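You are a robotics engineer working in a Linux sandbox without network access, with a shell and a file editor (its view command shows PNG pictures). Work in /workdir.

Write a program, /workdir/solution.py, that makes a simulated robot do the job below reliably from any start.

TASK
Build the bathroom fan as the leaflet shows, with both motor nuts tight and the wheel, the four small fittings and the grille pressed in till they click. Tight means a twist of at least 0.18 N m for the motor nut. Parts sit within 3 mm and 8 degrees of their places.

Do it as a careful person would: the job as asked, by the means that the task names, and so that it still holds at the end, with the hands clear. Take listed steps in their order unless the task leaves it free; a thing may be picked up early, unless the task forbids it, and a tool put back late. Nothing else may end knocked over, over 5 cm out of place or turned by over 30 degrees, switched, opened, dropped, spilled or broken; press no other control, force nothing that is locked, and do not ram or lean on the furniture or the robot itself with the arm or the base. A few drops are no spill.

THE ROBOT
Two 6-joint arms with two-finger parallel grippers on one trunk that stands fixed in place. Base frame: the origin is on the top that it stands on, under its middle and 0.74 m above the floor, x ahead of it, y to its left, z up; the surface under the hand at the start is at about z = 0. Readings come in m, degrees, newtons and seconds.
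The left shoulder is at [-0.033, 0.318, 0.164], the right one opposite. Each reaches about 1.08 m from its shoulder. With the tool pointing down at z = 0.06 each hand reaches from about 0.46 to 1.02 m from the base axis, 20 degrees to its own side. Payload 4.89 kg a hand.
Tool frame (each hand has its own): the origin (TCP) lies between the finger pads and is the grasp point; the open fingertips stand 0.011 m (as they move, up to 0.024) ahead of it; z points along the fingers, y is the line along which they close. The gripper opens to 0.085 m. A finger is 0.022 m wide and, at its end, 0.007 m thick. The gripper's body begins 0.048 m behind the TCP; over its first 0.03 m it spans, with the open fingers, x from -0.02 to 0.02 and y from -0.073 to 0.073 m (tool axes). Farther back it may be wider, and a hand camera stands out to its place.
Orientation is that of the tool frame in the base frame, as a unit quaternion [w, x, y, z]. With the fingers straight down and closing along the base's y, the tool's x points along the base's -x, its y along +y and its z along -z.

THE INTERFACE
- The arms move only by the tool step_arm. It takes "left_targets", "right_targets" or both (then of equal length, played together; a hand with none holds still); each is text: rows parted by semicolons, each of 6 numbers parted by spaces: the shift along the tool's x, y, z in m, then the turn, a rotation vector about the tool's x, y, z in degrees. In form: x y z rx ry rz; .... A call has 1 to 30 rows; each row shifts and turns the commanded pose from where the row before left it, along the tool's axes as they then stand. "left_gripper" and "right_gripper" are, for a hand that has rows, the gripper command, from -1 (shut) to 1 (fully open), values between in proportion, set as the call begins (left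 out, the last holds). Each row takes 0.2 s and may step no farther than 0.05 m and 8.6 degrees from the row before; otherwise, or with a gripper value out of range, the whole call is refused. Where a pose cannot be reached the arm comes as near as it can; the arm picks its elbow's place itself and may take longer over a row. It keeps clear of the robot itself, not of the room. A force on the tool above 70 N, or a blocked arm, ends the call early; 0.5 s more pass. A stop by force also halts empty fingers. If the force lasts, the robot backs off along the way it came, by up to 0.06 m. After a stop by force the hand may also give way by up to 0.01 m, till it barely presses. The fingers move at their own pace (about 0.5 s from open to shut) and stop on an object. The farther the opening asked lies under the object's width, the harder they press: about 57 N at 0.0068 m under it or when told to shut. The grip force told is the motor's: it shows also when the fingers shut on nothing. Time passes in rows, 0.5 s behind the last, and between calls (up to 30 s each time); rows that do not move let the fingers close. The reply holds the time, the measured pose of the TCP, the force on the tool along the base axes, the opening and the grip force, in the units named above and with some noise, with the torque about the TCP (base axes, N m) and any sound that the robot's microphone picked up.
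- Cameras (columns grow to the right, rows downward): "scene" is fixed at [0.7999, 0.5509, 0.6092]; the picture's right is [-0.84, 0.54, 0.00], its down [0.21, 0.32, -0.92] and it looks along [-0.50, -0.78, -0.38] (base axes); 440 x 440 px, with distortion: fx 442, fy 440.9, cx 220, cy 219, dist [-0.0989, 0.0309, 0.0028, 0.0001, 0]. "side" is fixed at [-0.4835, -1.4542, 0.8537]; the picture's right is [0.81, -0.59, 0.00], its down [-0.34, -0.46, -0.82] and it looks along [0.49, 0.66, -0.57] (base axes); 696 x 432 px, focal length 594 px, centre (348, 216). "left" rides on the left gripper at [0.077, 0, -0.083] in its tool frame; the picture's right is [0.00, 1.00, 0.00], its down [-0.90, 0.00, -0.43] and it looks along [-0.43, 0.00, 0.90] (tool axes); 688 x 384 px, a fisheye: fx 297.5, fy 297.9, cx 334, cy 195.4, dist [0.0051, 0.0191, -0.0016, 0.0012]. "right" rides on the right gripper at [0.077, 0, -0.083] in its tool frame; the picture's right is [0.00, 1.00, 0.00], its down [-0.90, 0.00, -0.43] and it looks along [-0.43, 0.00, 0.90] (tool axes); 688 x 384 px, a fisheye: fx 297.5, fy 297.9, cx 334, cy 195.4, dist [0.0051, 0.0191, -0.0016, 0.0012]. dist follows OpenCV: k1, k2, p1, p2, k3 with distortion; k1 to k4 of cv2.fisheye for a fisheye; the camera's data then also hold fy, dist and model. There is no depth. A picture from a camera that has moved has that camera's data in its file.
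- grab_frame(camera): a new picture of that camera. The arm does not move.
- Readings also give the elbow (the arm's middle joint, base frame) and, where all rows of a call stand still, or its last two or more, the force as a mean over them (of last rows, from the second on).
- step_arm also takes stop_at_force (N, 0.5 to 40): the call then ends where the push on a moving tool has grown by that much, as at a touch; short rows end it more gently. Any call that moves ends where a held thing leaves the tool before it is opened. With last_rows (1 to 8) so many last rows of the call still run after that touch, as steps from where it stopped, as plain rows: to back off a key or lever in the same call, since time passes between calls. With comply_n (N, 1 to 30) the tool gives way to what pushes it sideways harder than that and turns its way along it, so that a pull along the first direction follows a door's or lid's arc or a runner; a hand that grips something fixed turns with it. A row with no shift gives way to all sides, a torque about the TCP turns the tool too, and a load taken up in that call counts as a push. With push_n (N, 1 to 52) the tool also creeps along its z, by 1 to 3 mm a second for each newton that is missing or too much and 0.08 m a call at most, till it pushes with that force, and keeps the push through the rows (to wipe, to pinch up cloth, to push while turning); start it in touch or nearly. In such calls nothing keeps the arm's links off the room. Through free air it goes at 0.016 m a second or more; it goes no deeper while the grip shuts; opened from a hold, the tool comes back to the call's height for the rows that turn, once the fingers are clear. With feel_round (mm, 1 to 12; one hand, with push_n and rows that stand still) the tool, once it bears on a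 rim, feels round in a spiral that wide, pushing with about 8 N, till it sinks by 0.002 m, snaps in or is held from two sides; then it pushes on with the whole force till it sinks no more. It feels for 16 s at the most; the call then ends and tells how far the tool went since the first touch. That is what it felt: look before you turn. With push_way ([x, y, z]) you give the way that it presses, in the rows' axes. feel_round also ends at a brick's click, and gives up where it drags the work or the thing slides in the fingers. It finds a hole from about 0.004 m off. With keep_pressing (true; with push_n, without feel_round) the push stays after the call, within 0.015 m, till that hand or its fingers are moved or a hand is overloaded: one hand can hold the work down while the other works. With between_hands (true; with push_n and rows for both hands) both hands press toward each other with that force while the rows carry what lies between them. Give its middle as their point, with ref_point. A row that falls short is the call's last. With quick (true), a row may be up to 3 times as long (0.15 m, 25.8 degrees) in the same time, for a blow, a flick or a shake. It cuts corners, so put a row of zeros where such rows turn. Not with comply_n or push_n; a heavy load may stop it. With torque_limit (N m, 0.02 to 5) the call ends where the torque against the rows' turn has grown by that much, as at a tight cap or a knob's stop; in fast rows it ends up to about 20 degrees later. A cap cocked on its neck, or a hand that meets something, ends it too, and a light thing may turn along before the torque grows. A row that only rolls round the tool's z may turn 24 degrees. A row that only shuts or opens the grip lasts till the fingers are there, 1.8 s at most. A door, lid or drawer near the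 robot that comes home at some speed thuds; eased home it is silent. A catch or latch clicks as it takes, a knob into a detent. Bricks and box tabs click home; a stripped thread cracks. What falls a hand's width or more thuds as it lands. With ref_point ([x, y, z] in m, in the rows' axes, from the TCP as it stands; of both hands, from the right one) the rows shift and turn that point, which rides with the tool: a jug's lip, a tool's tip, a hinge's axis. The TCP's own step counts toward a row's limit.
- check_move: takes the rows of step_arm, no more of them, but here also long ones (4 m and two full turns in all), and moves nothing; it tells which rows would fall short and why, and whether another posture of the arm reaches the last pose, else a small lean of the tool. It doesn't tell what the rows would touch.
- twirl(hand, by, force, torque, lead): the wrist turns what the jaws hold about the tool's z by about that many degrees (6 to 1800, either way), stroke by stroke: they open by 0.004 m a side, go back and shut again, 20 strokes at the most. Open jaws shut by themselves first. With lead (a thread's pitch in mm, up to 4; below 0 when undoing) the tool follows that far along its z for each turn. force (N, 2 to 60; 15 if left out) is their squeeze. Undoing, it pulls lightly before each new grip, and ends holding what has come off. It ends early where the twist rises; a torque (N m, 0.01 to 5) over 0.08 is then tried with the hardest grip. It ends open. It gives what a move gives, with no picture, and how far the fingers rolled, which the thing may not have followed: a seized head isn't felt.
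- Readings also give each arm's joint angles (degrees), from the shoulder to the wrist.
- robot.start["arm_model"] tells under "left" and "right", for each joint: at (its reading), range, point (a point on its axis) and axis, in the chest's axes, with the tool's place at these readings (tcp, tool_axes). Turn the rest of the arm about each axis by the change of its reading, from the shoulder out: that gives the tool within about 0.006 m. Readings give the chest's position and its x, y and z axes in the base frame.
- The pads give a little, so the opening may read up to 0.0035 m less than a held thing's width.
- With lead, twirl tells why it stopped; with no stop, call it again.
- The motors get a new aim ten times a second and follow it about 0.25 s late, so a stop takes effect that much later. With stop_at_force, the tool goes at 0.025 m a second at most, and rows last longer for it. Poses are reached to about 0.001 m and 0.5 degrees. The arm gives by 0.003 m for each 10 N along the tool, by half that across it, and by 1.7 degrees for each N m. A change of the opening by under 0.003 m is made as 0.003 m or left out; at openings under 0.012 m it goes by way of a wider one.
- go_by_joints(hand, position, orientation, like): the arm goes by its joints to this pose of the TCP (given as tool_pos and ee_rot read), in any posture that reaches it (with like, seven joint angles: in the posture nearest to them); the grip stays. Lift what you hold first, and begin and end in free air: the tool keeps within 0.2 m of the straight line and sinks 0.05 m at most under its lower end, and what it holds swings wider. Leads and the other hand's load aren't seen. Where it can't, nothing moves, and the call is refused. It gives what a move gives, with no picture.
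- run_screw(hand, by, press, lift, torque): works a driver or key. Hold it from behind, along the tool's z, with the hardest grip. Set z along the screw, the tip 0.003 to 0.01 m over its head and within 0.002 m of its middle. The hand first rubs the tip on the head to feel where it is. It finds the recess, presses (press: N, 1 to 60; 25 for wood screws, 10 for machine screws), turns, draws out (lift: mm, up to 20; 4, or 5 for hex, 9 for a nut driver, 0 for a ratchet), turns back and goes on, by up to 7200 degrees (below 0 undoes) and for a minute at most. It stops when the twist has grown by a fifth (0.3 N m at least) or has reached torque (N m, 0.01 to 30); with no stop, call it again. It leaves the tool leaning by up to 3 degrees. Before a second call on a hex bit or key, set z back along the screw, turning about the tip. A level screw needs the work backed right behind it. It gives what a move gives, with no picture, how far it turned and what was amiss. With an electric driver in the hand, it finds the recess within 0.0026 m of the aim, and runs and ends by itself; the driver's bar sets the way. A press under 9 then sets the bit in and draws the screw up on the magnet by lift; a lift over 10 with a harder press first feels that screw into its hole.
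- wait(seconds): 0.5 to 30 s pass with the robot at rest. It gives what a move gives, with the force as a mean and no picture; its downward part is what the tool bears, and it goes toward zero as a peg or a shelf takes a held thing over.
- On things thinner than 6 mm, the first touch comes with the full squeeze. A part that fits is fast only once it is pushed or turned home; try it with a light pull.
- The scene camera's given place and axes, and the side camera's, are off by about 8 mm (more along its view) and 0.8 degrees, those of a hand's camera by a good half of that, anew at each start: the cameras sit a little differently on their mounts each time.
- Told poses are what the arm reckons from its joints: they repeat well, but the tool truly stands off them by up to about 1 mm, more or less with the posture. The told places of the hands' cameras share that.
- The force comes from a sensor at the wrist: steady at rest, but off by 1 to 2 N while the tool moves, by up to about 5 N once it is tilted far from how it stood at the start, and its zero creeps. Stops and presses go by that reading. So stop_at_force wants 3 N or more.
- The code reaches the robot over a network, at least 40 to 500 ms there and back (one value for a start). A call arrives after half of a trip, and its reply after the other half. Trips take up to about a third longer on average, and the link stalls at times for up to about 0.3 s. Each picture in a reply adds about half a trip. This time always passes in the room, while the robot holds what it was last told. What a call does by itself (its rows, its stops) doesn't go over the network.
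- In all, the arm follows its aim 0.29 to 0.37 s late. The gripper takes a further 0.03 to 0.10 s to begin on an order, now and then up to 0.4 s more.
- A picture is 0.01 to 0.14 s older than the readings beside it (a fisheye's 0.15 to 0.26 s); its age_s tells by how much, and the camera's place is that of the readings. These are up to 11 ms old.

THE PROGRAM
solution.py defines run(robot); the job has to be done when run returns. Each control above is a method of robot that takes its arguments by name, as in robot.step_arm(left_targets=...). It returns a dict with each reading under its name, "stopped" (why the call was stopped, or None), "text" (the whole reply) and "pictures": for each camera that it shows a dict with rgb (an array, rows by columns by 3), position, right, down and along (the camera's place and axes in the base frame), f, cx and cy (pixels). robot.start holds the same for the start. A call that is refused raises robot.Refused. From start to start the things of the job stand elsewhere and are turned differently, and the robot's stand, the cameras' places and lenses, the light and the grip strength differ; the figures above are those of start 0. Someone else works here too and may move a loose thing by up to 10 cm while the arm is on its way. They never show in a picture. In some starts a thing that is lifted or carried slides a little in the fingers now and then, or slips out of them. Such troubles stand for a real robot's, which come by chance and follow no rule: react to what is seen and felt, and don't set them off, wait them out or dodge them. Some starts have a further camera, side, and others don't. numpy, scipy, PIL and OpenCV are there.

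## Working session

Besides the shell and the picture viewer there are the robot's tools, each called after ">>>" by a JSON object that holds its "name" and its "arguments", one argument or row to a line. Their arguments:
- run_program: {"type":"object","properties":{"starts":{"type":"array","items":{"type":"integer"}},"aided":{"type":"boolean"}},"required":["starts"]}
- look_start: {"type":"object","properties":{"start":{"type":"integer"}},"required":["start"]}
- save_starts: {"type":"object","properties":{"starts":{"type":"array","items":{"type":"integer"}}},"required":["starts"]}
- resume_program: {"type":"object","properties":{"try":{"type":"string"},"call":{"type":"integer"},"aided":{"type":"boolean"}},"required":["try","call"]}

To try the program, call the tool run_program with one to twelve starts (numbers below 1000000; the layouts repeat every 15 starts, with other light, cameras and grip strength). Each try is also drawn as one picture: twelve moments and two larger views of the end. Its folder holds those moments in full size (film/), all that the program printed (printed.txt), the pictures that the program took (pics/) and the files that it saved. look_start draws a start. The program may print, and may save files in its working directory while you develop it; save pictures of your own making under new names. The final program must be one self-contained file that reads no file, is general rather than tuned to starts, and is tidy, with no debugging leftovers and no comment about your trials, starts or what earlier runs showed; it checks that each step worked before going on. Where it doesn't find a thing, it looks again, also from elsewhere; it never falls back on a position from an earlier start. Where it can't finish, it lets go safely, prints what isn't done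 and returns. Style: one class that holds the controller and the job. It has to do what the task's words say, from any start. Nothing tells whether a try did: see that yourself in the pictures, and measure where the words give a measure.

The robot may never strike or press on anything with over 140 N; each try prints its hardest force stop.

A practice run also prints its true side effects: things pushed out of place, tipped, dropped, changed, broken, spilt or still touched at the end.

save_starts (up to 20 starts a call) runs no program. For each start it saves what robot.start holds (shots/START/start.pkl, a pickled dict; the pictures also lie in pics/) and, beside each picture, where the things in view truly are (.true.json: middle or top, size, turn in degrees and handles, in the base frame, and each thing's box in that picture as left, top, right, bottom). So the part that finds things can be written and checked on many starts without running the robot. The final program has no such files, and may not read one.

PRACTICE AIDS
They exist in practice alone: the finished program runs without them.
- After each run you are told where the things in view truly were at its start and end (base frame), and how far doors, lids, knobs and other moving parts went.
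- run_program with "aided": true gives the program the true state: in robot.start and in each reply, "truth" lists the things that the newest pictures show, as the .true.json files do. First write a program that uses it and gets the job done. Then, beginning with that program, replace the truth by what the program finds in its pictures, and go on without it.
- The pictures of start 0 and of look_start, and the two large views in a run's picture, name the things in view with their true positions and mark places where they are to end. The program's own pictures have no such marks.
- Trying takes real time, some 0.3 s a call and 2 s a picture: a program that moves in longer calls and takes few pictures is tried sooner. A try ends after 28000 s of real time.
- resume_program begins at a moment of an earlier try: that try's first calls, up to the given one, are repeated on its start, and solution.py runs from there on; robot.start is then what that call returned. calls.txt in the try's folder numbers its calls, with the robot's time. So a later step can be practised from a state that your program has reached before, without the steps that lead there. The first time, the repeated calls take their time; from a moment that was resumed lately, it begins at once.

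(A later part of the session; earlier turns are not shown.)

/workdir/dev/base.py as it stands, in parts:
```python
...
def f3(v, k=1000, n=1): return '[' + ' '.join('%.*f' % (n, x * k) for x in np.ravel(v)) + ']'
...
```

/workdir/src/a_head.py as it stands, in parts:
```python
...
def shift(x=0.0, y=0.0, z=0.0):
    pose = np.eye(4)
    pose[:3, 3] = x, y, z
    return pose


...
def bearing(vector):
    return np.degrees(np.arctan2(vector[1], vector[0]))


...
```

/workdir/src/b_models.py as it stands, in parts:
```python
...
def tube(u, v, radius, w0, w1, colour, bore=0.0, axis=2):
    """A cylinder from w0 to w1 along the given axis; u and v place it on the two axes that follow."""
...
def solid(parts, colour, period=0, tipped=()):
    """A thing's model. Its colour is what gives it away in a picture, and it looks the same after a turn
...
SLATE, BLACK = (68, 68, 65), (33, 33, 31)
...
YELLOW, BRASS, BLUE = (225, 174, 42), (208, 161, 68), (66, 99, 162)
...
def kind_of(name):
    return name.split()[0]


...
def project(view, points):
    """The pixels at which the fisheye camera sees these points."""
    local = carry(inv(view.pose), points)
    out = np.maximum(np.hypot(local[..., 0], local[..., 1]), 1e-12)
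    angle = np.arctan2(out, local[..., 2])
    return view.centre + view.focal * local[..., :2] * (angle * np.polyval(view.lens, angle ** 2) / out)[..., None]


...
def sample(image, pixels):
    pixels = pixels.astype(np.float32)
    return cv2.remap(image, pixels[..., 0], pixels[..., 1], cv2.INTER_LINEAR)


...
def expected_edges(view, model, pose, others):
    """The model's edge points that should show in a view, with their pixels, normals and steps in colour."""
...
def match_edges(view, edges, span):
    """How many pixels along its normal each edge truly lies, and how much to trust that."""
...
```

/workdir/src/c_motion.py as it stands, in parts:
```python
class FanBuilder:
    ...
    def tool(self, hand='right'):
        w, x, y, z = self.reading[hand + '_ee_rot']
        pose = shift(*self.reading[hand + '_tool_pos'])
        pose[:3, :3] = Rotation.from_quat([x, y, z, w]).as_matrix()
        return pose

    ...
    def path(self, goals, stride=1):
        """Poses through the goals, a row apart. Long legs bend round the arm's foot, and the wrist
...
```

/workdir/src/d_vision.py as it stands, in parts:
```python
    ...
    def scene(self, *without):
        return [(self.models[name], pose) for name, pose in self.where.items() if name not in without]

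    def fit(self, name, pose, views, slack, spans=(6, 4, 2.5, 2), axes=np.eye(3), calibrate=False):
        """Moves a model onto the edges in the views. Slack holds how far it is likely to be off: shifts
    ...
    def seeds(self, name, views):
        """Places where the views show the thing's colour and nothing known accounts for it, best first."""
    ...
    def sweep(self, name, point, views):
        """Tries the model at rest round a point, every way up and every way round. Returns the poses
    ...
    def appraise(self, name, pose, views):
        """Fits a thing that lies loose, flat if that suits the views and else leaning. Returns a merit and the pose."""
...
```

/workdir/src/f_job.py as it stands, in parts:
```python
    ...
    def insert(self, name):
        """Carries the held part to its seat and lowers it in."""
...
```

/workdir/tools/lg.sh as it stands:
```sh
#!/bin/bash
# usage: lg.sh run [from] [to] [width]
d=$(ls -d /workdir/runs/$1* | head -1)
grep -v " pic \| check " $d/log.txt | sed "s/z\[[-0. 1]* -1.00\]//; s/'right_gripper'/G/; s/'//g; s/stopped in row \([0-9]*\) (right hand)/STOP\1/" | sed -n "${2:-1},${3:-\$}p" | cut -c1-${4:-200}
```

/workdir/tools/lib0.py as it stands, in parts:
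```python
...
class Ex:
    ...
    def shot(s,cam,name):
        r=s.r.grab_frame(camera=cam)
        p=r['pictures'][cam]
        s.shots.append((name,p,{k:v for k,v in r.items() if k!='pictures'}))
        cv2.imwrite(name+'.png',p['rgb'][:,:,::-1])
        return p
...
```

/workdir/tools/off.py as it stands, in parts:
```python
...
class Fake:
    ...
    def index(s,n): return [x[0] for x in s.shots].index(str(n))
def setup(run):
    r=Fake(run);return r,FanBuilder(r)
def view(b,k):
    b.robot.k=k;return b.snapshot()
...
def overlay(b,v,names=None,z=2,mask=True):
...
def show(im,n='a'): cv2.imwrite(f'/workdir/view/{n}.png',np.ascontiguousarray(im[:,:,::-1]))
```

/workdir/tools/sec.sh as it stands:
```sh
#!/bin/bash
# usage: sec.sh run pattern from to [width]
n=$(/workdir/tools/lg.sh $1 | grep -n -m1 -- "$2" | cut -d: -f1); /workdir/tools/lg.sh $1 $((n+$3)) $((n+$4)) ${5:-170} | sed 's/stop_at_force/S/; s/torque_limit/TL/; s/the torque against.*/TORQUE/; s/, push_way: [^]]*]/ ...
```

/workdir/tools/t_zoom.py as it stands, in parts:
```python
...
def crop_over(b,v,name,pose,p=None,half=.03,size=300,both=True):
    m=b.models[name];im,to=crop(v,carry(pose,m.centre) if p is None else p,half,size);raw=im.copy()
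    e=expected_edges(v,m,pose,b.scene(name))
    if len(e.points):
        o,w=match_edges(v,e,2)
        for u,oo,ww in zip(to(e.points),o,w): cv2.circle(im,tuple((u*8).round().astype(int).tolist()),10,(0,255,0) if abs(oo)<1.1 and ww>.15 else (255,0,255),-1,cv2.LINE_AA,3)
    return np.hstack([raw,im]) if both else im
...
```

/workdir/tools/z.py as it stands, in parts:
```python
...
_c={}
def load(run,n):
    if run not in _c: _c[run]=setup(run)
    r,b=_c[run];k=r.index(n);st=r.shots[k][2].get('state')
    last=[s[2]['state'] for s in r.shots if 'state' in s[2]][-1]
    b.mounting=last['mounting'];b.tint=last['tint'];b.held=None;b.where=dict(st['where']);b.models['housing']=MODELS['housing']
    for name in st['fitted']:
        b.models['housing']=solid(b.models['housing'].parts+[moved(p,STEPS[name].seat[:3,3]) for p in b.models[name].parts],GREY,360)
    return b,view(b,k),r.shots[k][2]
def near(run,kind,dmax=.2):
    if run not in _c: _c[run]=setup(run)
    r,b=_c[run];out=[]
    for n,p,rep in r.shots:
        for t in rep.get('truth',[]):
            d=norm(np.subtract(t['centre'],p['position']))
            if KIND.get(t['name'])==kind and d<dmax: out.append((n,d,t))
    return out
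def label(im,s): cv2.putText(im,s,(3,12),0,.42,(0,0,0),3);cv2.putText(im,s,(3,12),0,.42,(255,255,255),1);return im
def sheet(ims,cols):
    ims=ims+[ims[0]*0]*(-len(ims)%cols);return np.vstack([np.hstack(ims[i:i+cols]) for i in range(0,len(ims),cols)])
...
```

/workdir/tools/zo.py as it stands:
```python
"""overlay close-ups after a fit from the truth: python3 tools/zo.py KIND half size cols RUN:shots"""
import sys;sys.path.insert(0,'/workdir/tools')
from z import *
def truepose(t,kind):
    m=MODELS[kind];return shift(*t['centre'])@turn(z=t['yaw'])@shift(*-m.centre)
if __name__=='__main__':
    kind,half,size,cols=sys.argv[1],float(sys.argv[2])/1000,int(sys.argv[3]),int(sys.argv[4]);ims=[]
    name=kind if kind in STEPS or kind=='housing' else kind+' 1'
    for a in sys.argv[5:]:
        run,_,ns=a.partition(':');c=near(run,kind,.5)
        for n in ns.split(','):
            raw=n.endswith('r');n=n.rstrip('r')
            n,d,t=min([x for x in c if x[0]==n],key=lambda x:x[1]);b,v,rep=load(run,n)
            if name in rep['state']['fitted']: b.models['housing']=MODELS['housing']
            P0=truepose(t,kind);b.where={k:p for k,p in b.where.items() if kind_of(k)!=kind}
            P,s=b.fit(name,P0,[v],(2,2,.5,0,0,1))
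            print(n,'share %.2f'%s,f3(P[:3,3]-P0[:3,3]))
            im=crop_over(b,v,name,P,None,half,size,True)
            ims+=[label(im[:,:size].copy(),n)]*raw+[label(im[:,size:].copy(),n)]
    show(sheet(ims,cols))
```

```bash
cd /workdir && cat > tools/shape.py <<'EOF'
"""shape fit on stored close-ups"""
import sys;sys.path.insert(0,'/workdir/tools')
from zo import *
def gather(kind,runs,dmax,test=lambda t,rep:True,every=1):
    out=[]
    for run in runs:
        for n,d,t in near(run,kind,dmax)[::every]:
            r,b=_c[run];rep=r.shots[r.index(n)][2]
            if not test(t,rep): continue
            b,v,rep=load(run,n);c=np.array(t['centre'])
            if sample(v.clear,project(v,c[None])[None])[0,0]<.99: continue
            out.append(Record(b=b,v=v,t=t,n=n,run=run,where={k:p for k,p in b.where.items() if kind_of(k)!=kind},H=b.models['housing']))
    return out
def cost(name,model,items,slack=(2,2,.3,0,0,2),spans=(4,2.5,2)):
    tot=[];sh=[]
    for it in items:
        b=it.b;b.where=it.where;b.models['housing']=it.H;b.models[name]=model
        P,s=b.fit(name,it.P,[it.v],slack,spans);e=expected_edges(it.v,model,P,b.scene(name));it.fit=P
        if len(e.points)<8: continue
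        o,w=match_edges(it.v,e,2);w=np.minimum(3*w,1);tot.append(np.mean(w*np.minimum(o**2,1.5)+(1-w)*1.5));sh.append(s)
    return np.mean(tot),np.mean(sh)
def optimise(name,make,p,items,steps=(.6,.3,.15),**k):
    p=dict(p);best=cost(name,make(**p),items,**k);print('start',best)
    for it in items: it.P=it.fit
    for st in steps:
        for key in p:
            for sgn in (1,-1):
                moved_=False
                while True:
                    q={**p,key:p[key]+sgn*st};c=cost(name,make(**q),items,**k)
                    if c[0]<best[0]-1e-3: p,best,moved_=q,c,True
                    else: break
                if moved_: break
        print(st,{k_:round(v,2) for k_,v in p.items()},np.round(best,3),flush=True)
    cost(name,make(**p),items,**k)
    return p
def showfit(name,model,items,half,size=200,cols=6):
    ims=[]
    for it in items:
        it.b.where=it.where;it.b.models[name]=model;it.b.models['housing']=it.H
        ims.append(label(crop_over(it.b,it.v,name,it.fit,None,half,size,False),it.run[-2:]+':'+it.n))
    show(sheet(ims,cols))
EOF
cat > /tmp/s1.py <<'EOF'
import sys;sys.path.insert(0,'/workdir/tools')
from shape import *
I=gather('nut',['019_start0','019_start4','019_start12','018_start7'],.24,lambda t,rep:t.get('tilt',0)<2 and t['centre'][2]<.016)
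print(len(I));I=I[::max(1,len(I)//18)][:18]
for it in I: it.P=shift(*it.t['centre'][:2],.006*(it.t['centre'][2]>.011))
def make(r,z0,h,hole): return solid([tube(0,0,r,z0,h,BRASS),tube(0,0,7.5,0,z0,BRASS),tube(0,0,hole,-.05,h+.05,BLACK)],BRASS)
p=optimise('nut 1',make,dict(r=12.8,z0=4,h=15,hole=3),I)
showfit('nut 1',make(**p),I,.02)
EOF
export OMP_NUM_THREADS=1; time python3 /tmp/s1.py
```

```text
Traceback (most recent call last):
  File "/tmp/s1.py", line 3, in <module>
    I=gather('nut',['019_start0','019_start4','019_start12','018_start7'],.24,lambda t,rep:t.get('tilt',0)<2 and t['centre'][2]<.016)
  File "/workdir/tools/shape.py", line 8, in gather
    r,b=_c[run];rep=r.shots[r.index(n)][2]
        ^^
NameError: name '_c' is not defined

real	0m1.692s
user	0m0.495s
sys	0m0.261s
```

View /workdir/view/a.png

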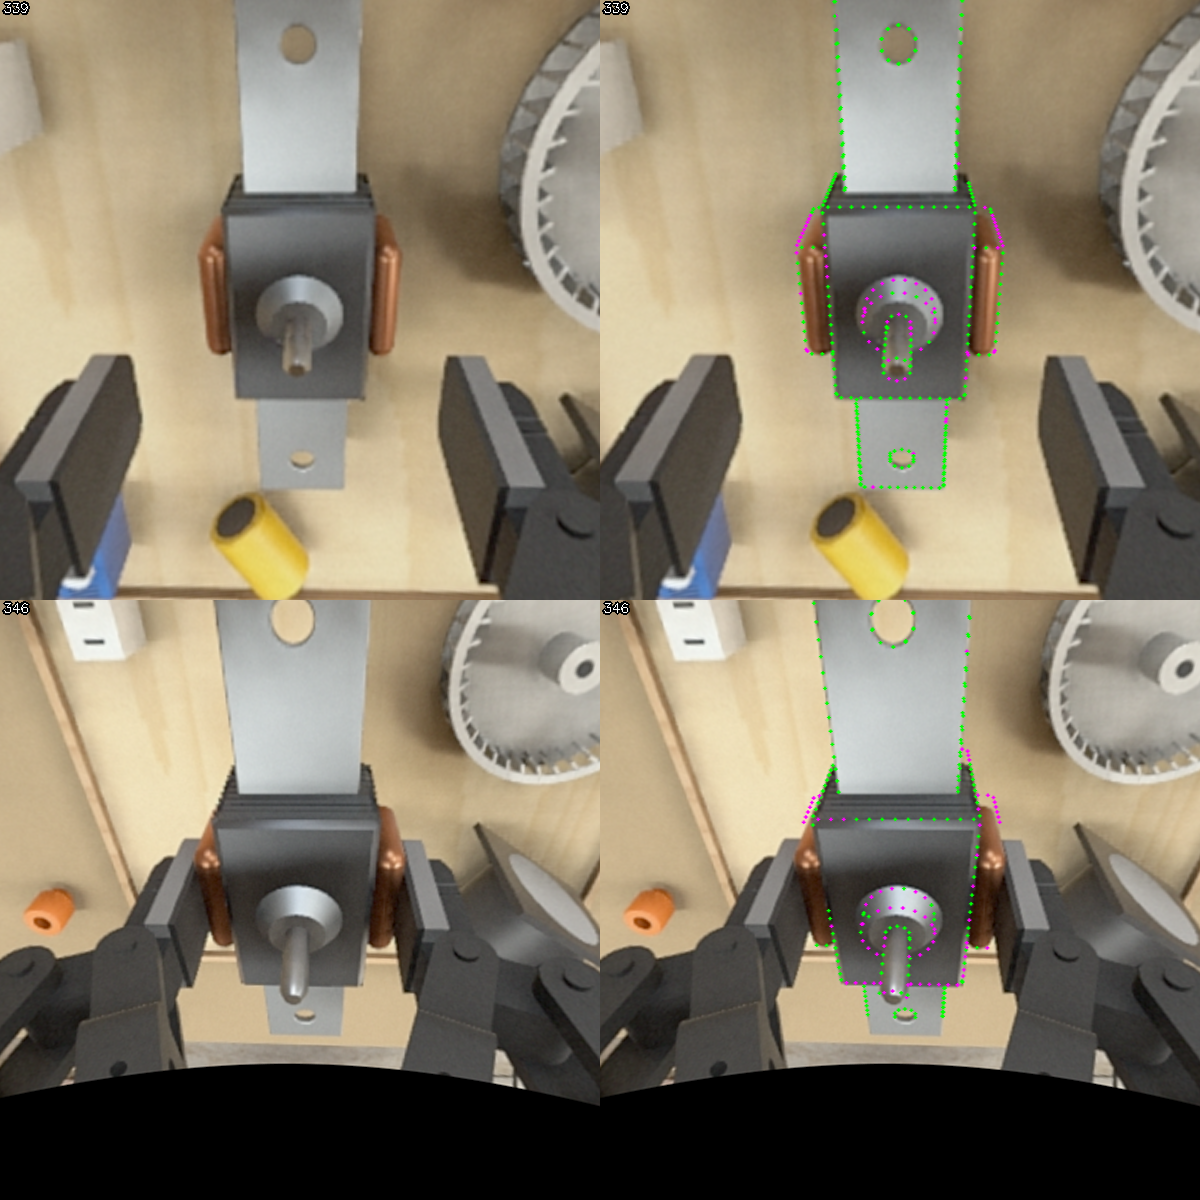

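```bash
cd /workdir && sed -i 's/\b_c\b/RUNS/g' tools/z.py tools/shape.py && sed -i '2a import os\nif os.path.exists("/workdir/view/a.png"): os.remove("/workdir/view/a.png")' tools/off.py; export OMP_NUM_THREADS=1; time python3 /tmp/s1.py
```

```text
82
start (np.float64(0.6128989704473988), np.float64(0.6999445441951314))
0.6 {'r': 12.2, 'z0': 3.4, 'h': 14.4, 'hole': 3} [0.36  0.911]
0.3 {'r': 11.9, 'z0': 2.5, 'h': 14.4, 'hole': 2.7} [0.281 0.895]
0.15 {'r': 11.9, 'z0': 2.5, 'h': 15.0, 'hole': 2.85} [0.266 0.91 ]
real	0m14.102s
user	0m10.959s
sys	0m1.237s
```

View /workdir/view/a.png

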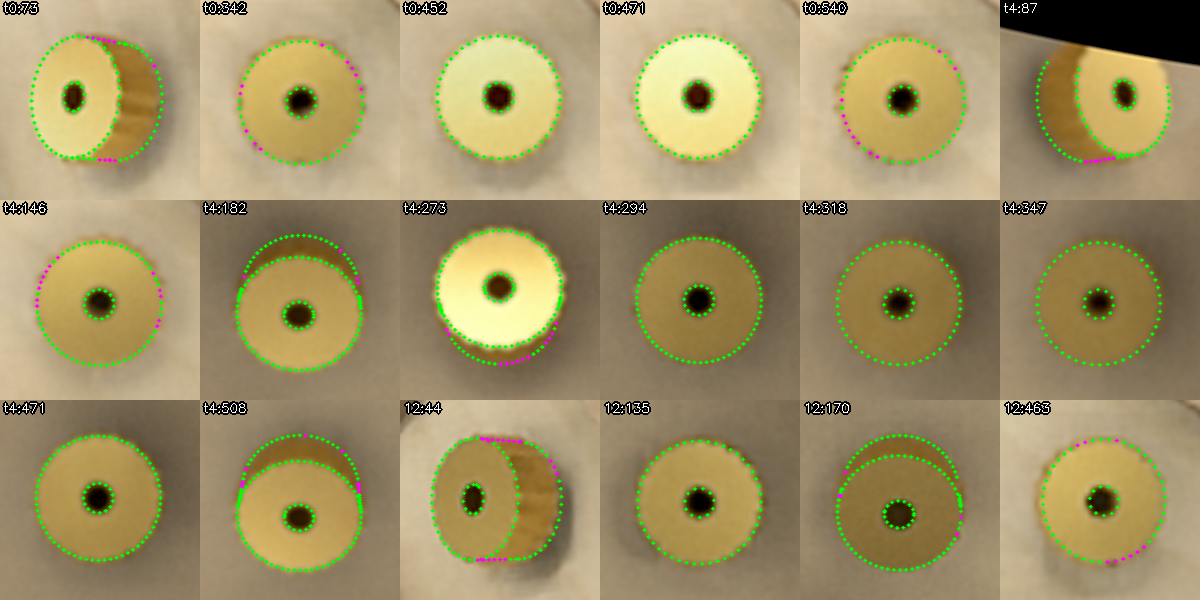

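```bash
cd /workdir && tools/sec.sh 019_start4 "push_n: 9\|push_n': 9" 0 75 | grep -v "G: -0.275\|x1  \[" | cut -c1-120 | sed 's/ g .*\/[0-9]*//'
```

```text
198 t308 x4 {push_n: 9} [368.5 -595.0 69.0] yaw -27.5  F [-2.5 3.1 12.2] Tz 0.01
   >> left 0.005481 
199 t312 x8 {TL: 0.08} [367.4 -594.0 68.5] yaw -211.6  F [-5.7 3.9 12.9] Tz 0.05
201 t318 x14  [368.4 -594.9 64.8] yaw -252.2  F [0.1 0.2 0.0] Tz 0.01
   >> housing 0.5866 [302.9 -580.4 41.0] tilt 0 yaw 167.4 | err [-1.1 -0.4 0.0] tilt 0 yaw 168.0
206 t323 x1 {G: -0.464} [367.9 -594.4 68.1] yaw -252.2  F [0.1 -0.5 -0.1] Tz -0.02
207 t328 x14 {TL: 0.08} [368.0 -594.3 67.2] yaw -211.8  F [2.3 2.4 0.0] Tz 0.05
209 t334 x14  [367.6 -595.0 67.9] yaw -251.9  F [-0.1 0.1 0.0] Tz 0.00
   >> housing 0.5712 [302.8 -580.3 41.0] tilt 0 yaw 167.4 | err [-1.2 -0.3 0.0] tilt 0 yaw 168.0
211 t336 x1 {G: -0.464} [367.9 -594.9 68.0] yaw -251.9  F [-0.1 0.0 0.3] Tz 0.01
212 t343 x14 {TL: 0.08} [367.9 -594.7 67.2] yaw -211.7  F [0.4 -0.7 -0.4] Tz -0.01
214 t350 x14  [367.8 -594.9 67.5] yaw -252.2  F [0.4 0.1 0.3] Tz 0.01
   >> housing 0.5554 [302.7 -580.7 41.0] tilt 0 yaw 167.3 | err [-1.3 -0.7 0.0] tilt 0 yaw 168.0
217 t353 x1 {G: -0.464} [367.8 -594.9 66.7] yaw -252.0  F [1.7 3.1 0.5] Tz 0.06
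218 t357 x14 {TL: 0.08} [367.5 -595.0 65.8] yaw -212.0  F [1.6 2.8 0.1] Tz 0.05
220 t362 x14  [367.7 -594.9 66.2] yaw -251.9  F [0.1 0.0 -0.4] Tz 0.02
   >> housing 0.5569 [302.6 -580.8 41.0] tilt 0 yaw 167.2 | err [-0.4 -0.8 0.0] tilt 0 yaw 168.0
223 t366 x1 {G: -0.464} [367.8 -595.6 66.4] yaw -252.5  F [0.7 0.2 -0.2] Tz 0.02
224 t370 x14 {TL: 0.08} [367.9 -595.5 65.6] yaw -211.9  F [3.3 1.1 0.1] Tz 0.04
226 t376 x14  [367.1 -595.3 66.4] yaw -252.2  F [0.3 0.1 -0.1] Tz -0.01
   >> housing 0.5628 [302.4 -581.0 41.0] tilt 0 yaw 167.2 | err [-0.6 -1.0 0.0] tilt 0 yaw 167.0
228 t378 x1 {G: -0.464} [367.2 -595.3 66.4] yaw -252.2  F [1.8 2.9 0.4] Tz -0.03
229 t386 x14 {TL: 0.08} [367.5 -595.4 65.5] yaw -212.0  F [0.6 -0.3 0.1] Tz 0.02
231 t392 x14  [367.4 -595.7 65.9] yaw -252.4  F [0.2 0.1 -0.1] Tz 0.00
   >> housing 0.5599 [302.2 -581.2 41.0] tilt 0 yaw 167.1 | err [-0.8 -1.2 0.0] tilt 0 yaw 167.0
233 t394 x1 {G: -0.464} [367.4 -595.6 65.9] yaw -252.4  F [0.3 0.0 -0.2] Tz 0.02
234 t399 x14 {TL: 0.08} [367.3 -595.3 65.2] yaw -212.0  F [-0.3 0.1 0.1] Tz 0.04
236 t404 x14  [367.3 -595.6 66.0] yaw -252.2  F [-0.1 0.0 -0.2] Tz 0.02
   >> housing 0.5652 [302.4 -581.1 41.0] tilt 0 yaw 167.1 | err [-0.6 -1.1 0.0] tilt 0 yaw 167.0
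238 t406 x1 {G: -0.464} [367.4 -595.6 66.1] yaw -251.8  F [0.1 0.0 0.0] Tz 0.03
239 t408 x14 {TL: 0.08} [366.9 -595.4 66.2] yaw 31.7  F [-0.6 0.7 0.8] Tz -0.04 STOP4: the torque grew by the 
241 t411 x4  [367.0 -595.3 66.1] yaw -252.3  F [0.0 0.2 -0.2] Tz 0.04
   >> housing 0.5709 [302.4 -581.1 41.0] tilt 0 yaw 167.1 | err [-0.6 -1.1 0.0] tilt 0 yaw 167.0
246 t417 x1 {G: -0.581} [367.3 -595.7 66.0] yaw -253.2  F [0.4 -0.5 0.2] Tz -0.01
247 t419 x5 {TL: 0.2} [367.2 -595.7 66.0] yaw -267.6  F [-0.8 0.2 1.6] Tz 0.06
248 t422 x5 {TL: 0.2} [367.1 -595.6 65.9] yaw 77.1  F [-0.6 0.5 0.7] Tz 0.20
249 t424 x5 {TL: 0.2} [367.1 -595.5 65.9] yaw 64.9  F [0.3 0.0 0.1] Tz -0.33 STOP5: the torque grew by the amo
250 t425 x1 {G: -0.205} [367.1 -595.5 65.8] yaw 65.6  F [0.2 0.0 -0.1] Tz 0.01
251 t427 x2  [367.4 -595.7 81.6] yaw 65.6  F [0.0 0.0 -0.8] Tz 0.00
252 t428 x1 {G: -0.765} [367.5 -595.8 81.5] yaw 65.6  F [0.1 0.0 -0.7] Tz 0.00
253 t430 x1 {S: 5} [367.6 -595.8 74.0] yaw 65.6  F [-0.4 -0.1 1.7] Tz 0.01 STOP1: TOUCH
   >> touch 4.31e-06 
254 t432 x5 {push_n: 15} [367.8 -595.8 73.9] yaw 65.6  F [-2.5 3.1 14.7] Tz 0.01
   >> pressed -9.569e-05 
255 t433 x2  [367.2 -595.5 123.4] yaw 65.6  F [0.2 0.0 -0.5] Tz 0.01
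   >> nut 1 seated 0.6031 [366.8 -595.3 42.0] tilt 0 yaw 167.1 | err [-1.2 -0.3 0.0] tilt 0 yaw 170.0
===== nut 2 cpu 40
260 t441 x16 {G: -0.111} [92.8 -253.1 73.1] yaw 60.6 z[-0.25 -0.43 -0.87] F [-0.5 -0.5 0.9] Tz 0.01
   >> nut 2 0.6237 [81.1 -280.1 7.6] tilt 180 yaw 90.0 | err [0.1 -0.1 -0.4] tilt 0 yaw -176.0
264 t445 x2  [109.5 -223.8 131.2] yaw 60.7 z[-0.25 -0.43 -0.87] F [-0.8 -0.7 0.3] Tz -0.01
265 t448 x10 {G: 1.0} [56.5 -251.6 130.9] yaw -229.2 z[0.17 -0.19 -0.97] F [0.6 -0.1 0.6] Tz -0.01
   >> nut 2 0.7767 [81.1 -280.3 4.1] tilt 177 yaw 156.0 | err [0.1 -0.3 -3.9] tilt 0 yaw -176.0
271 t456 x12 {G: -0.111} [101.8 -232.9 59.6] yaw 66.7 z[-0.29 -0.67 -0.68] F [-0.7 -1.2 1.1] Tz -0.05
   >> nut 2 0.6351 [80.6 -279.8 5.2] tilt 9 yaw -6.9 | err [-0.4 0.2 -2.8] tilt 0 yaw -176.0
276 t462 x3  [131.2 -164.3 129.3] yaw 66.6 z[-0.29 -0.67 -0.68] F [-1.1 -1.5 0.8] Tz -0.04
277 t464 x6 {G: -0.111} [83.9 -249.7 71.9] yaw 83.9 z[-0.05 -0.44 -0.90] F [-0.5 -0.2 1.1] Tz 0.01
```

```bash
cd /workdir && tools/sec.sh 019_start2 ">> foot" 0 28; tools/sec.sh 019_start12 "TROUBLE" -14 0
```

```text
   >> foot 0 [60.2 -420.2 115.0] tilt 0 yaw 0.0
   >> housing 0 [346.9 -605.3 41.0] tilt 0 yaw -94.9 | err [-1.1 0.7 0.0] tilt 0 yaw -94.0
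   >> MISSING board 1
   >> board 2 0 [351.5 -902.9 6.0] tilt 0 yaw 93.0 | err [-0.5 0.1 0.0] tilt 0 yaw -87.0
   >> mount 1 0 [241.7 -145.4 6.0] tilt 0 yaw -180.0 | err [0.7 1.6 0.0] tilt 0 yaw -10.0
   >> mount 2 0 [283.8 -140.0 6.0] tilt 0 yaw -180.0 | err [-0.2 1.0 0.0] tilt 0 yaw -20.0
   >> motor 0 [330.6 -845.8 38.0] tilt 0 yaw 91.9 | err [-1.4 0.2 -0.0] tilt 0 yaw 93.0
   >> nut 1 0 [220.3 -193.7 13.6] tilt 8 yaw 123.8 | err [-0.7 1.3 -0.4] tilt 0 yaw 149.0
   >> nut 2 0 [241.1 -356.4 6.6] tilt 14 yaw -111.1 | err [0.1 1.6 -7.4] tilt 0 yaw -84.0
   >> wheel 0 [428.9 -833.8 19.0] tilt 0 yaw -180.0 | err [-1.1 -0.8 0.0] tilt 0 yaw -87.0
   >> gland 0 [213.7 -919.9 20.0] tilt 0 yaw -180.0 | err [-3.3 0.1 -0.0] tilt 0 yaw -57.0
   >> receptacle 0 [248.8 -795.0 16.0] tilt 90 yaw -112.2 | err [-2.2 1.0 -0.0] tilt 90 yaw 68.0
   >> sensor 0 [246.6 -987.9 18.3] tilt 177 yaw 92.3 | err [-2.4 1.1 -3.7] tilt 0 yaw -87.0
   >> capacitor 0 [369.7 -1005.2 18.5] tilt 90 yaw 37.4 | err [-1.3 -0.2 -0.5] tilt 90 yaw 128.0
   >> collar 0 [425.9 -976.9 51.0] tilt 0 yaw 1.1 | err [-1.1 -0.9 -0.0] tilt 0 yaw 1.0
   >> MISSING grille
===== mount 1 cpu 40
40 t78 x1  [336.6 -598.6 163.7] yaw -202.5 z[0.09 -0.03 -1.00] F [0.3 -0.2 0.0] Tz -0.01 g 85.3/0
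41 t85 x30 {G: -0.2} [279.4 -173.8 132.1] yaw 36.2  F [0.2 -0.1 0.3] Tz 0.01 g 34.0/0
42 t86 x5 {G: -0.2} [242.6 -144.7 77.5] yaw 59.9  F [-0.3 0.1 0.6] Tz 0.01 g 34.0/0
43 t88 x1  [242.7 -144.7 77.6] yaw 59.9  F [-0.1 -0.1 0.8] Tz 0.02 g 34.0/0
   >> mount 1 0.9088 [239.7 -146.9 6.0] tilt 0 yaw 180.0 | err [-1.3 0.1 0.0] tilt 0 yaw -10.0
47 t90 x1 {G: -0.2} [241.1 -146.1 77.8] yaw 59.9  F [0.2 -0.3 0.4] Tz 0.00 g 34.0/0
48 t93 x2 {S: 7} [241.2 -146.5 35.0] yaw 59.9  F [0.4 -0.1 1.7] Tz 0.02 g 34.0/0 STOP2: TOUCH
   >> mount 1 TROUBLE the fingers met something on their way down 0 
49 t94 x2  [240.3 -147.1 128.9] yaw 59.8  F [0.1 0.2 0.2] Tz -0.01 g 34.0/0
51 t95 x1  [240.4 -147.0 128.8] yaw 59.7  F [0.4 0.4 -0.1] Tz -0.02 g 34.0/0
52 t97 x5 {G: 1.0} [243.5 -113.0 138.7] yaw 86.6 z[-0.01 -0.26 -0.97] F [0.2 -0.6 -0.8] Tz -0.05 g 84.7/0
55 t99 x1  [243.5 -113.1 138.7] yaw 86.6 z[-0.01 -0.26 -0.97] F [-0.1 0.0 -0.3] Tz -0.04 g 84.7/0
   >> housing 0.6119 [295.6 -582.6 41.0] tilt 0 yaw -161.5 | err [0.6 0.4 0.0] tilt 0 yaw -161.0
223 t406 x1 {G: -0.464} [358.0 -561.6 66.8] yaw -249.4  F [-0.4 -0.1 -0.1] Tz 0.00 g 25.9/16
224 t414 x14 {TL: 0.08} [358.0 -561.5 65.9] yaw -209.2  F [0.2 -0.8 -0.2] Tz 0.01 g 25.9/16
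225 t416 x1 {G: -0.275} [357.9 -561.6 66.7] yaw -209.2  F [-0.6 -0.3 -0.5] Tz -0.01 g 31.2/0
226 t420 x14  [358.1 -561.6 66.3] yaw -249.8  F [-0.7 -0.4 0.1] Tz 0.01 g 31.2/0
   >> housing 0.5453 [295.8 -582.5 41.0] tilt 0 yaw -161.5 | err [0.8 0.5 0.0] tilt 0 yaw -161.0
229 t423 x2  [358.1 -561.5 128.6] yaw -249.8  F [-0.1 -0.5 -0.7] Tz -0.02 g 31.2/0
230 t426 x11 {G: 1.0} [324.1 -562.4 150.4] yaw 35.3 z[-0.21 -0.15 -0.97] F [0.0 0.0 -0.6] Tz 0.01 g 85.2/0
233 t428 x1  [324.1 -562.3 150.5] yaw 35.5 z[-0.21 -0.15 -0.97] F [-0.1 -0.2 -0.5] Tz 0.01 g 85.2/0
234 t432 x13 {G: 1.0} [291.1 -575.3 192.7] yaw -54.4  F [-0.1 0.0 -0.6] Tz -0.01 g 85.2/0
237 t434 x1  [291.1 -575.4 192.7] yaw -54.3  F [-0.1 0.1 -0.6] Tz -0.01 g 85.2/0
238 t438 x12 {G: 1.0} [264.1 -614.0 136.6] yaw -134.6 z[0.24 0.25 -0.94] F [0.1 0.2 0.4] Tz -0.02 g 85.2/0
241 t440 x1  [264.1 -613.9 136.5] yaw -134.5 z[0.24 0.24 -0.94] F [0.0 0.2 0.4] Tz -0.03 g 85.2/0
242 t443 x10 {G: 1.0} [283.9 -576.8 164.2] yaw -204.7 z[0.08 -0.04 -1.00] F [-0.3 -0.6 -0.4] Tz -0.01 g 85.2/0
   >> nut 1 TROUBLE the housing has moved 0 
```

```bash
cd /workdir && cat > tools/ov.py <<'EOF'
"""whole-picture overlay from the program's own state: python3 tools/ov.py RUN shot[,shot] [names] [zoom]"""
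import sys;sys.path.insert(0,'/workdir/tools')
from z import *
ims=[]
for n in sys.argv[2].split(','):
    b,v,rep=load(sys.argv[1],n);names=sys.argv[3].split(',') if len(sys.argv)>3 and sys.argv[3] else None
    h=rep['state']['held']
    if h: b.where[h['name']]=v.tool@inv(h['grip'])
    for k in names or []:
        b.where[k],s=b.fit(k,b.where[k],[v],(2,2,0,0,0,1));print(n,k,'%.2f'%s)
    ims.append(overlay(b,v,names,float(sys.argv[4]) if len(sys.argv)>4 else 2))
show(np.vstack(ims))
EOF
python3 tools/ov.py 019_start12 227 housing
```

```text
227 housing 0.55
```

View /workdir/view/a.png

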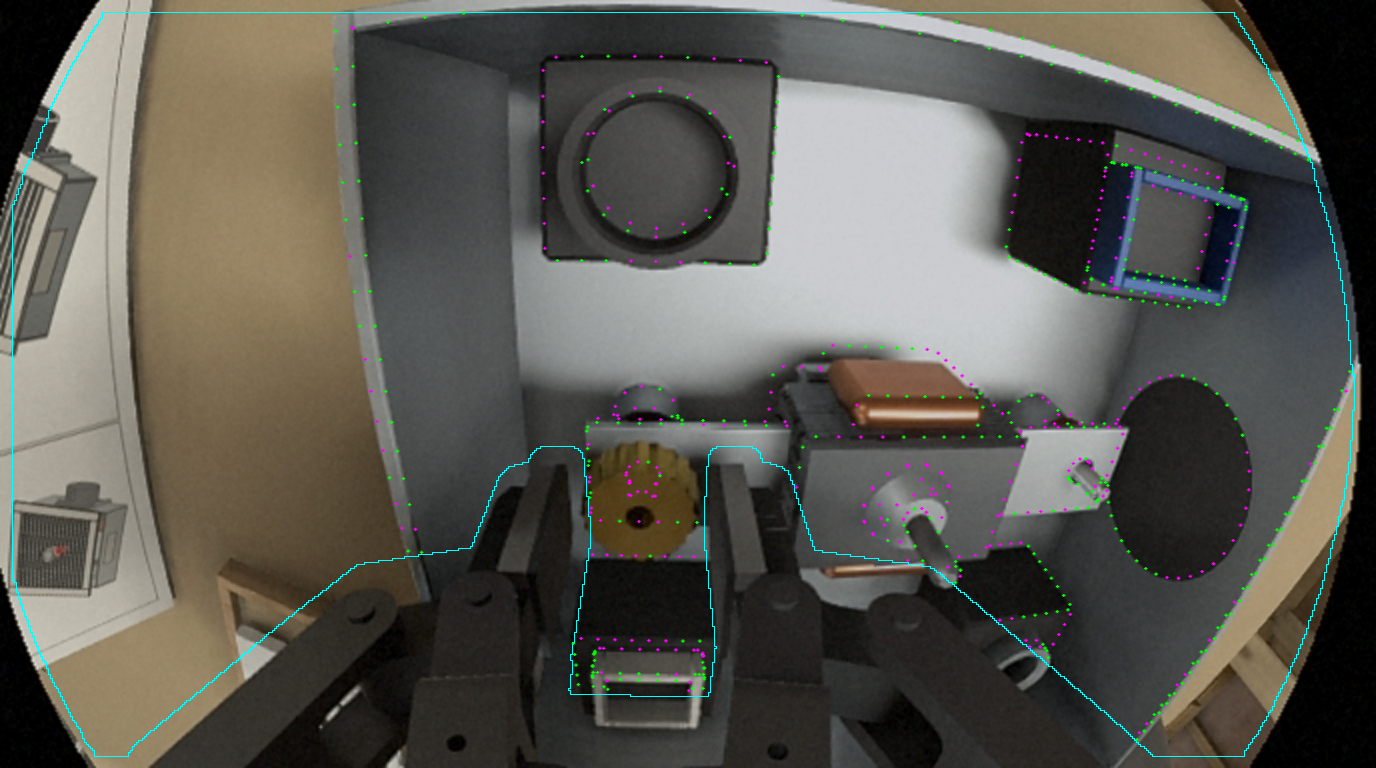

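```bash
cd /workdir && tools/sec.sh 019_start4 "it is not on its seat" -150 0 150 | grep -v "G: -0.275\|x1  \[\|x14 \|>> housing\|x5 {TL" | head -48; tools/sec.sh 019_start4 "did not get through" -3 0 250
```

```text
452 t708 x5 {G: 1.0} [331.4 -855.9 208.5] yaw -90.7 z[0.01 0.26 -0.97] F [0.3 0.0 -0.2] Tz 0.03 g 84.7/0
456 t713 x9 {G: 1.0} [357.2 -613.4 208.4] yaw -30.4 z[-0.22 0.13 -0.97] F [-0.1 -0.4 -0.2] Tz 0.01 g 84.7/0
460 t718 x10 {G: 1.0} [322.6 -352.6 208.5] yaw 39.5 z[-0.19 -0.16 -0.97] F [-0.3 -0.5 0.5] Tz 0.02 g 84.7/0
464 t723 x8 {G: 1.0} [284.1 -173.0 208.4] yaw 89.2 z[0.00 -0.26 -0.97] F [0.1 -0.7 0.5] Tz 0.02 g 84.7/0
469 t731 x8 {G: -0.111} [78.6 -242.8 71.4] yaw 89.6 z[0.00 -0.50 -0.87] F [-0.4 -0.2 1.4] Tz 0.03 g 38.0/0
   >> nut 2 0.6385 [80.9 -280.1 7.6] tilt 180 yaw 90.0 | err [-0.1 -0.1 -0.4] tilt 0 yaw -176.0
473 t735 x2  [79.3 -208.8 130.4] yaw 89.6 z[0.00 -0.50 -0.87] F [-1.1 -0.8 0.5] Tz 0.06 g 38.3/0
474 t737 x7 {G: 1.0} [55.6 -249.9 130.0] yaw -230.5 z[0.17 -0.20 -0.97] F [-0.2 0.3 0.8] Tz -0.01 g 85.3/0
   >> nut 2 0.8258 [80.6 -280.8 2.6] tilt 177 yaw -32.3 | err [-0.4 -0.8 -5.4] tilt 0 yaw -176.0
479 t745 x13 {G: -0.111} [110.5 -231.6 55.3] yaw 57.3 z[-0.43 -0.68 -0.60] F [-1.1 -0.7 1.3] Tz 0.01 g 38.0/0
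   >> nut 2 0.6253 [80.7 -279.9 5.7] tilt 9 yaw 10.2 | err [-0.3 0.1 -2.3] tilt 0 yaw -176.0
484 t751 x3  [162.5 -150.5 127.7] yaw 57.4 z[-0.43 -0.68 -0.60] F [-1.2 -1.8 0.8] Tz -0.08 g 38.0/0
485 t754 x8 {G: -0.111} [74.5 -242.6 70.0] yaw -260.2 z[0.09 -0.51 -0.85] F [-0.7 -0.3 1.5] Tz 0.04 g 38.0/0
   >> nut 2 0.6601 [80.5 -279.9 5.2] tilt 10 yaw 14.9 | err [-0.5 0.1 -2.8] tilt 0 yaw -176.0
490 t759 x1 {G: -0.111} [71.4 -244.2 69.8] yaw -255.9 z[0.13 -0.49 -0.86] F [-0.3 -0.2 1.3] Tz 0.01 g 38.0/0
491 t762 x2 {S: 7} [78.0 -269.1 26.9] yaw -255.8 z[0.13 -0.49 -0.86] F [-0.6 -0.3 1.3] Tz 0.03 g 38.0/0
494 t766 x1 {G: -0.581} [78.5 -270.6 26.9] yaw -255.3 z[0.12 -0.48 -0.87] F [-0.7 0.1 1.0] Tz 0.05 g 25.2/50
495 t768 x3  [66.8 -206.1 136.8] yaw -255.3 z[0.13 -0.48 -0.87] F [-0.6 -1.3 -0.1] Tz 0.05 g 25.2/51
   >> load 0.6535 [69.0 -214.4 114.6] tilt 10 yaw 14.7 slid [-0.7 0.0 -0.1] | err [-0.0 1.6 -3.4] tilt 0 yaw -177.0
499 t774 x12  [79.2 -134.1 48.9] yaw 29.9 z[-0.56 -0.32 -0.76] F [-0.9 -0.8 0.1] Tz -0.04 g 25.2/50
500 t776 x1 {S: 3.5} [78.8 -133.7 27.2] yaw 30.1 z[-0.56 -0.32 -0.77] F [-1.0 -1.0 1.8] Tz -0.04 g 25.2/50 STOP1: TOUCH
501 t778 x1 {G: -0.205} [78.8 -133.7 27.2] yaw 30.0 z[-0.56 -0.32 -0.76] F [-0.6 -0.7 0.9] Tz -0.05 g 33.9/0
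502 t780 x3  [78.7 -134.3 130.1] yaw 30.0 z[-0.56 -0.32 -0.77] F [-0.9 -1.0 0.1] Tz -0.08 g 33.9/0
506 t784 x7 {G: -0.111} [67.8 -139.9 82.1] yaw 44.9  F [0.0 0.3 0.2] Tz 0.03 g 38.0/0
   >> nut 2 0.588 
511 t791 x10 {G: 1.0} [53.0 -107.6 130.9] yaw -244.9 z[0.11 -0.23 -0.97] F [-0.1 -0.6 0.5] Tz 0.04 g 84.7/0
   >> nut 2 0.6897 [66.1 -141.2 5.2] tilt 7 yaw 136.3 | err [0.1 -0.2 -2.8] tilt 0 yaw 107.0
516 t798 x11 {G: -0.111} [68.6 -139.2 79.8] yaw 46.5 z[-0.08 -0.08 -0.99] F [-0.5 -0.1 0.9] Tz 0.03 g 38.0/0
   >> nut 2 0.7409 [66.8 -140.7 3.6] tilt 6 yaw 134.1 | err [0.8 0.3 -4.4] tilt 0 yaw 107.0
521 t803 x1 {G: -0.111} [68.7 -138.4 77.9] yaw 44.2 z[-0.08 -0.07 -0.99] F [-0.3 -0.1 0.5] Tz 0.04 g 38.0/0
522 t806 x2 {S: 7} [68.7 -138.6 28.1] yaw 44.2 z[-0.08 -0.07 -0.99] F [-0.3 -0.1 0.4] Tz 0.05 g 38.0/0
523 t808 x1 {G: -0.581} [68.7 -138.6 27.6] yaw 44.2 z[-0.08 -0.07 -0.99] F [0.0 0.5 0.7] Tz 0.05 g 26.1/51
524 t810 x3  [68.9 -139.5 137.4] yaw 44.2 z[-0.08 -0.07 -0.99] F [-0.1 -0.4 -0.8] Tz 0.02 g 26.1/51
   >> load 0.8611 [66.7 -141.4 115.6] tilt 6 yaw 134.2 slid [0.7 -0.0 -2.0] | err [0.7 0.6 -2.4] tilt 0 yaw 107.0
   >> load 0.5832 [245.6 -568.6 110.2] tilt 0 yaw 62.0 slid [0.5 -0.0 -0.7] | err [-0.4 -0.6 -1.8] tilt 6 yaw 35.0
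530 t820 x2 {S: 7} [247.0 -568.6 80.7] yaw -27.9  F [0.0 0.3 0.0] Tz 0.05 g 26.1/51
   >> load 0.5168 [245.1 -567.4 60.3] tilt 0 yaw 62.1 slid [1.0 -0.0 -0.9] | err [-0.9 0.6 -0.7] tilt 6 yaw 35.0
534 t825 x1 {S: 5} [247.6 -568.9 69.2] yaw -28.4  F [1.4 0.2 -10.2] Tz 0.06 g 26.1/51 STOP1: TOUCH
   >> left 0.006814 
535 t828 x9 {TL: 0.08} [247.6 -570.0 73.8] yaw -232.0  F [-1.2 0.6 3.3] Tz 0.03 g 26.1/51
540 t836 x1 {G: -0.464} [246.0 -569.0 68.6] yaw 87.7  F [0.2 -0.1 0.4] Tz 0.02 g 22.9/0
548 t852 x1 {G: -0.464} [246.6 -568.9 66.8] yaw 86.8  F [0.1 0.3 0.2] Tz 0.06 g 22.9/0
554 t865 x1 {G: -0.464} [245.9 -569.1 66.4] yaw 87.1  F [0.1 0.1 0.3] Tz 0.03 g 22.9/0
559 t877 x1 {G: -0.464} [245.8 -568.8 66.2] yaw 87.0  F [0.1 0.4 0.6] Tz 0.03 g 22.9/0
564 t888 x1 {G: -0.464} [245.9 -568.7 66.1] yaw 87.1  F [0.1 0.3 0.4] Tz 0.02 g 22.9/0
569 t900 x1 {G: -0.464} [246.2 -569.2 66.2] yaw 87.1  F [-0.1 0.4 0.4] Tz 0.02 g 22.9/0
574 t912 x1 {G: -0.464} [246.4 -569.1 66.6] yaw 86.8  F [0.2 0.6 0.2] Tz 0.04 g 22.9/0
579 t923 x1 {G: -0.464} [246.0 -569.2 66.4] yaw 87.2  F [0.3 0.1 0.2] Tz 0.04 g 22.9/0
   >> nut 2 0.5942 
296 t487 x2  [101.8 -220.1 131.1] yaw 70.6 z[-0.15 -0.43 -0.89] F [-1.0 -1.0 0.4] Tz 0.00 g 38.0/0
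297 t490 x10 {G: 1.0} [63.7 -248.8 130.6] yaw -234.1 z[0.17 -0.25 -0.95] F [-0.6 -0.2 0.9] Tz 0.02 g 84.7/0 STOP10: the arm was blocked (arm near the robots body); the commanded pose is now the measured one
   >> nut 2 TROUBLE the hand did not get through 0 
```

```bash
cd /workdir && grep -A1 -B3 "^297 " runs/019_start4/log.txt | cut -c1-220; cat > /tmp/t.py <<'EOF'
import sys;sys.path.insert(0,'/workdir/tools')
from z import *
r,b=setup('019_start2');st=r.shots[-1][2]['state'];b.mounting=st['mounting'];b.tint=st['tint'];b.where['housing']=st['where']['housing']
V=[view(b,k) for k in range(9)]
S=b.seeds('grille',V);print(np.round(S,3))
for p in S[:3]:
    for g in b.sweep('grille',p,V):
        m,P=b.appraise('grille',g,V);print(f3(g[:3,3]),'%.0f'%bearing(g[:3,0]),'->','%.2f'%m,f3(P[:3,3]),'%.0f'%bearing(P[:3,0]))
EOF
python3 /tmp/t.py
```

```text
   >> nut 2 0.5942 
295 check every row is in reach
296 t487 R x2  [101.8 -220.1 131.1] yaw 70.6 z[-0.15 -0.43 -0.89] F [-1.0 -1.0 0.4] Tz 0.00 g 38.0/0
297 t490 R x10 {'right_gripper': 1.0} [63.7 -248.8 130.6] yaw -234.1 z[0.17 -0.25 -0.95] F [-0.6 -0.2 0.9] Tz 0.02 g 84.7/0 stopped in row 10 (right hand): the arm was blocked (arm near the robot's body); the commanded p
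   >> nut 2 TROUBLE the hand did not get through 0 
[[ 0.39  -0.305  0.017]
 [ 0.414 -0.835  0.017]]
[383.3 -298.0 0.0] 90 -> 0.60 [383.1 -300.2 6.4] 90
[383.3 -304.5 0.0] 126 -> 0.34 [383.4 -302.3 0.0] 127
[383.3 -298.0 0.0] 54 -> 0.33 [383.6 -299.0 0.0] 55
[344.2 -252.4 0.0] 168 -> 0.29 [344.5 -252.8 0.0] 167
[383.3 -265.5 0.0] 0 -> 0.40 [382.2 -265.2 0.0] -0
[420.4 -873.9 0.0] 90 -> 0.19 [416.6 -874.8 0.0] 92
[381.3 -841.4 0.0] 0 -> 0.16 [376.5 -837.8 0.0] 1
[368.3 -841.4 0.0] 174 -> 0.10 [368.2 -843.2 0.0] 175
[400.9 -828.3 0.0] 36 -> 0.08 [397.8 -829.1 0.0] 39
[453.0 -815.3 0.0] 126 -> 0.07 [454.4 -813.1 0.0] 127
```

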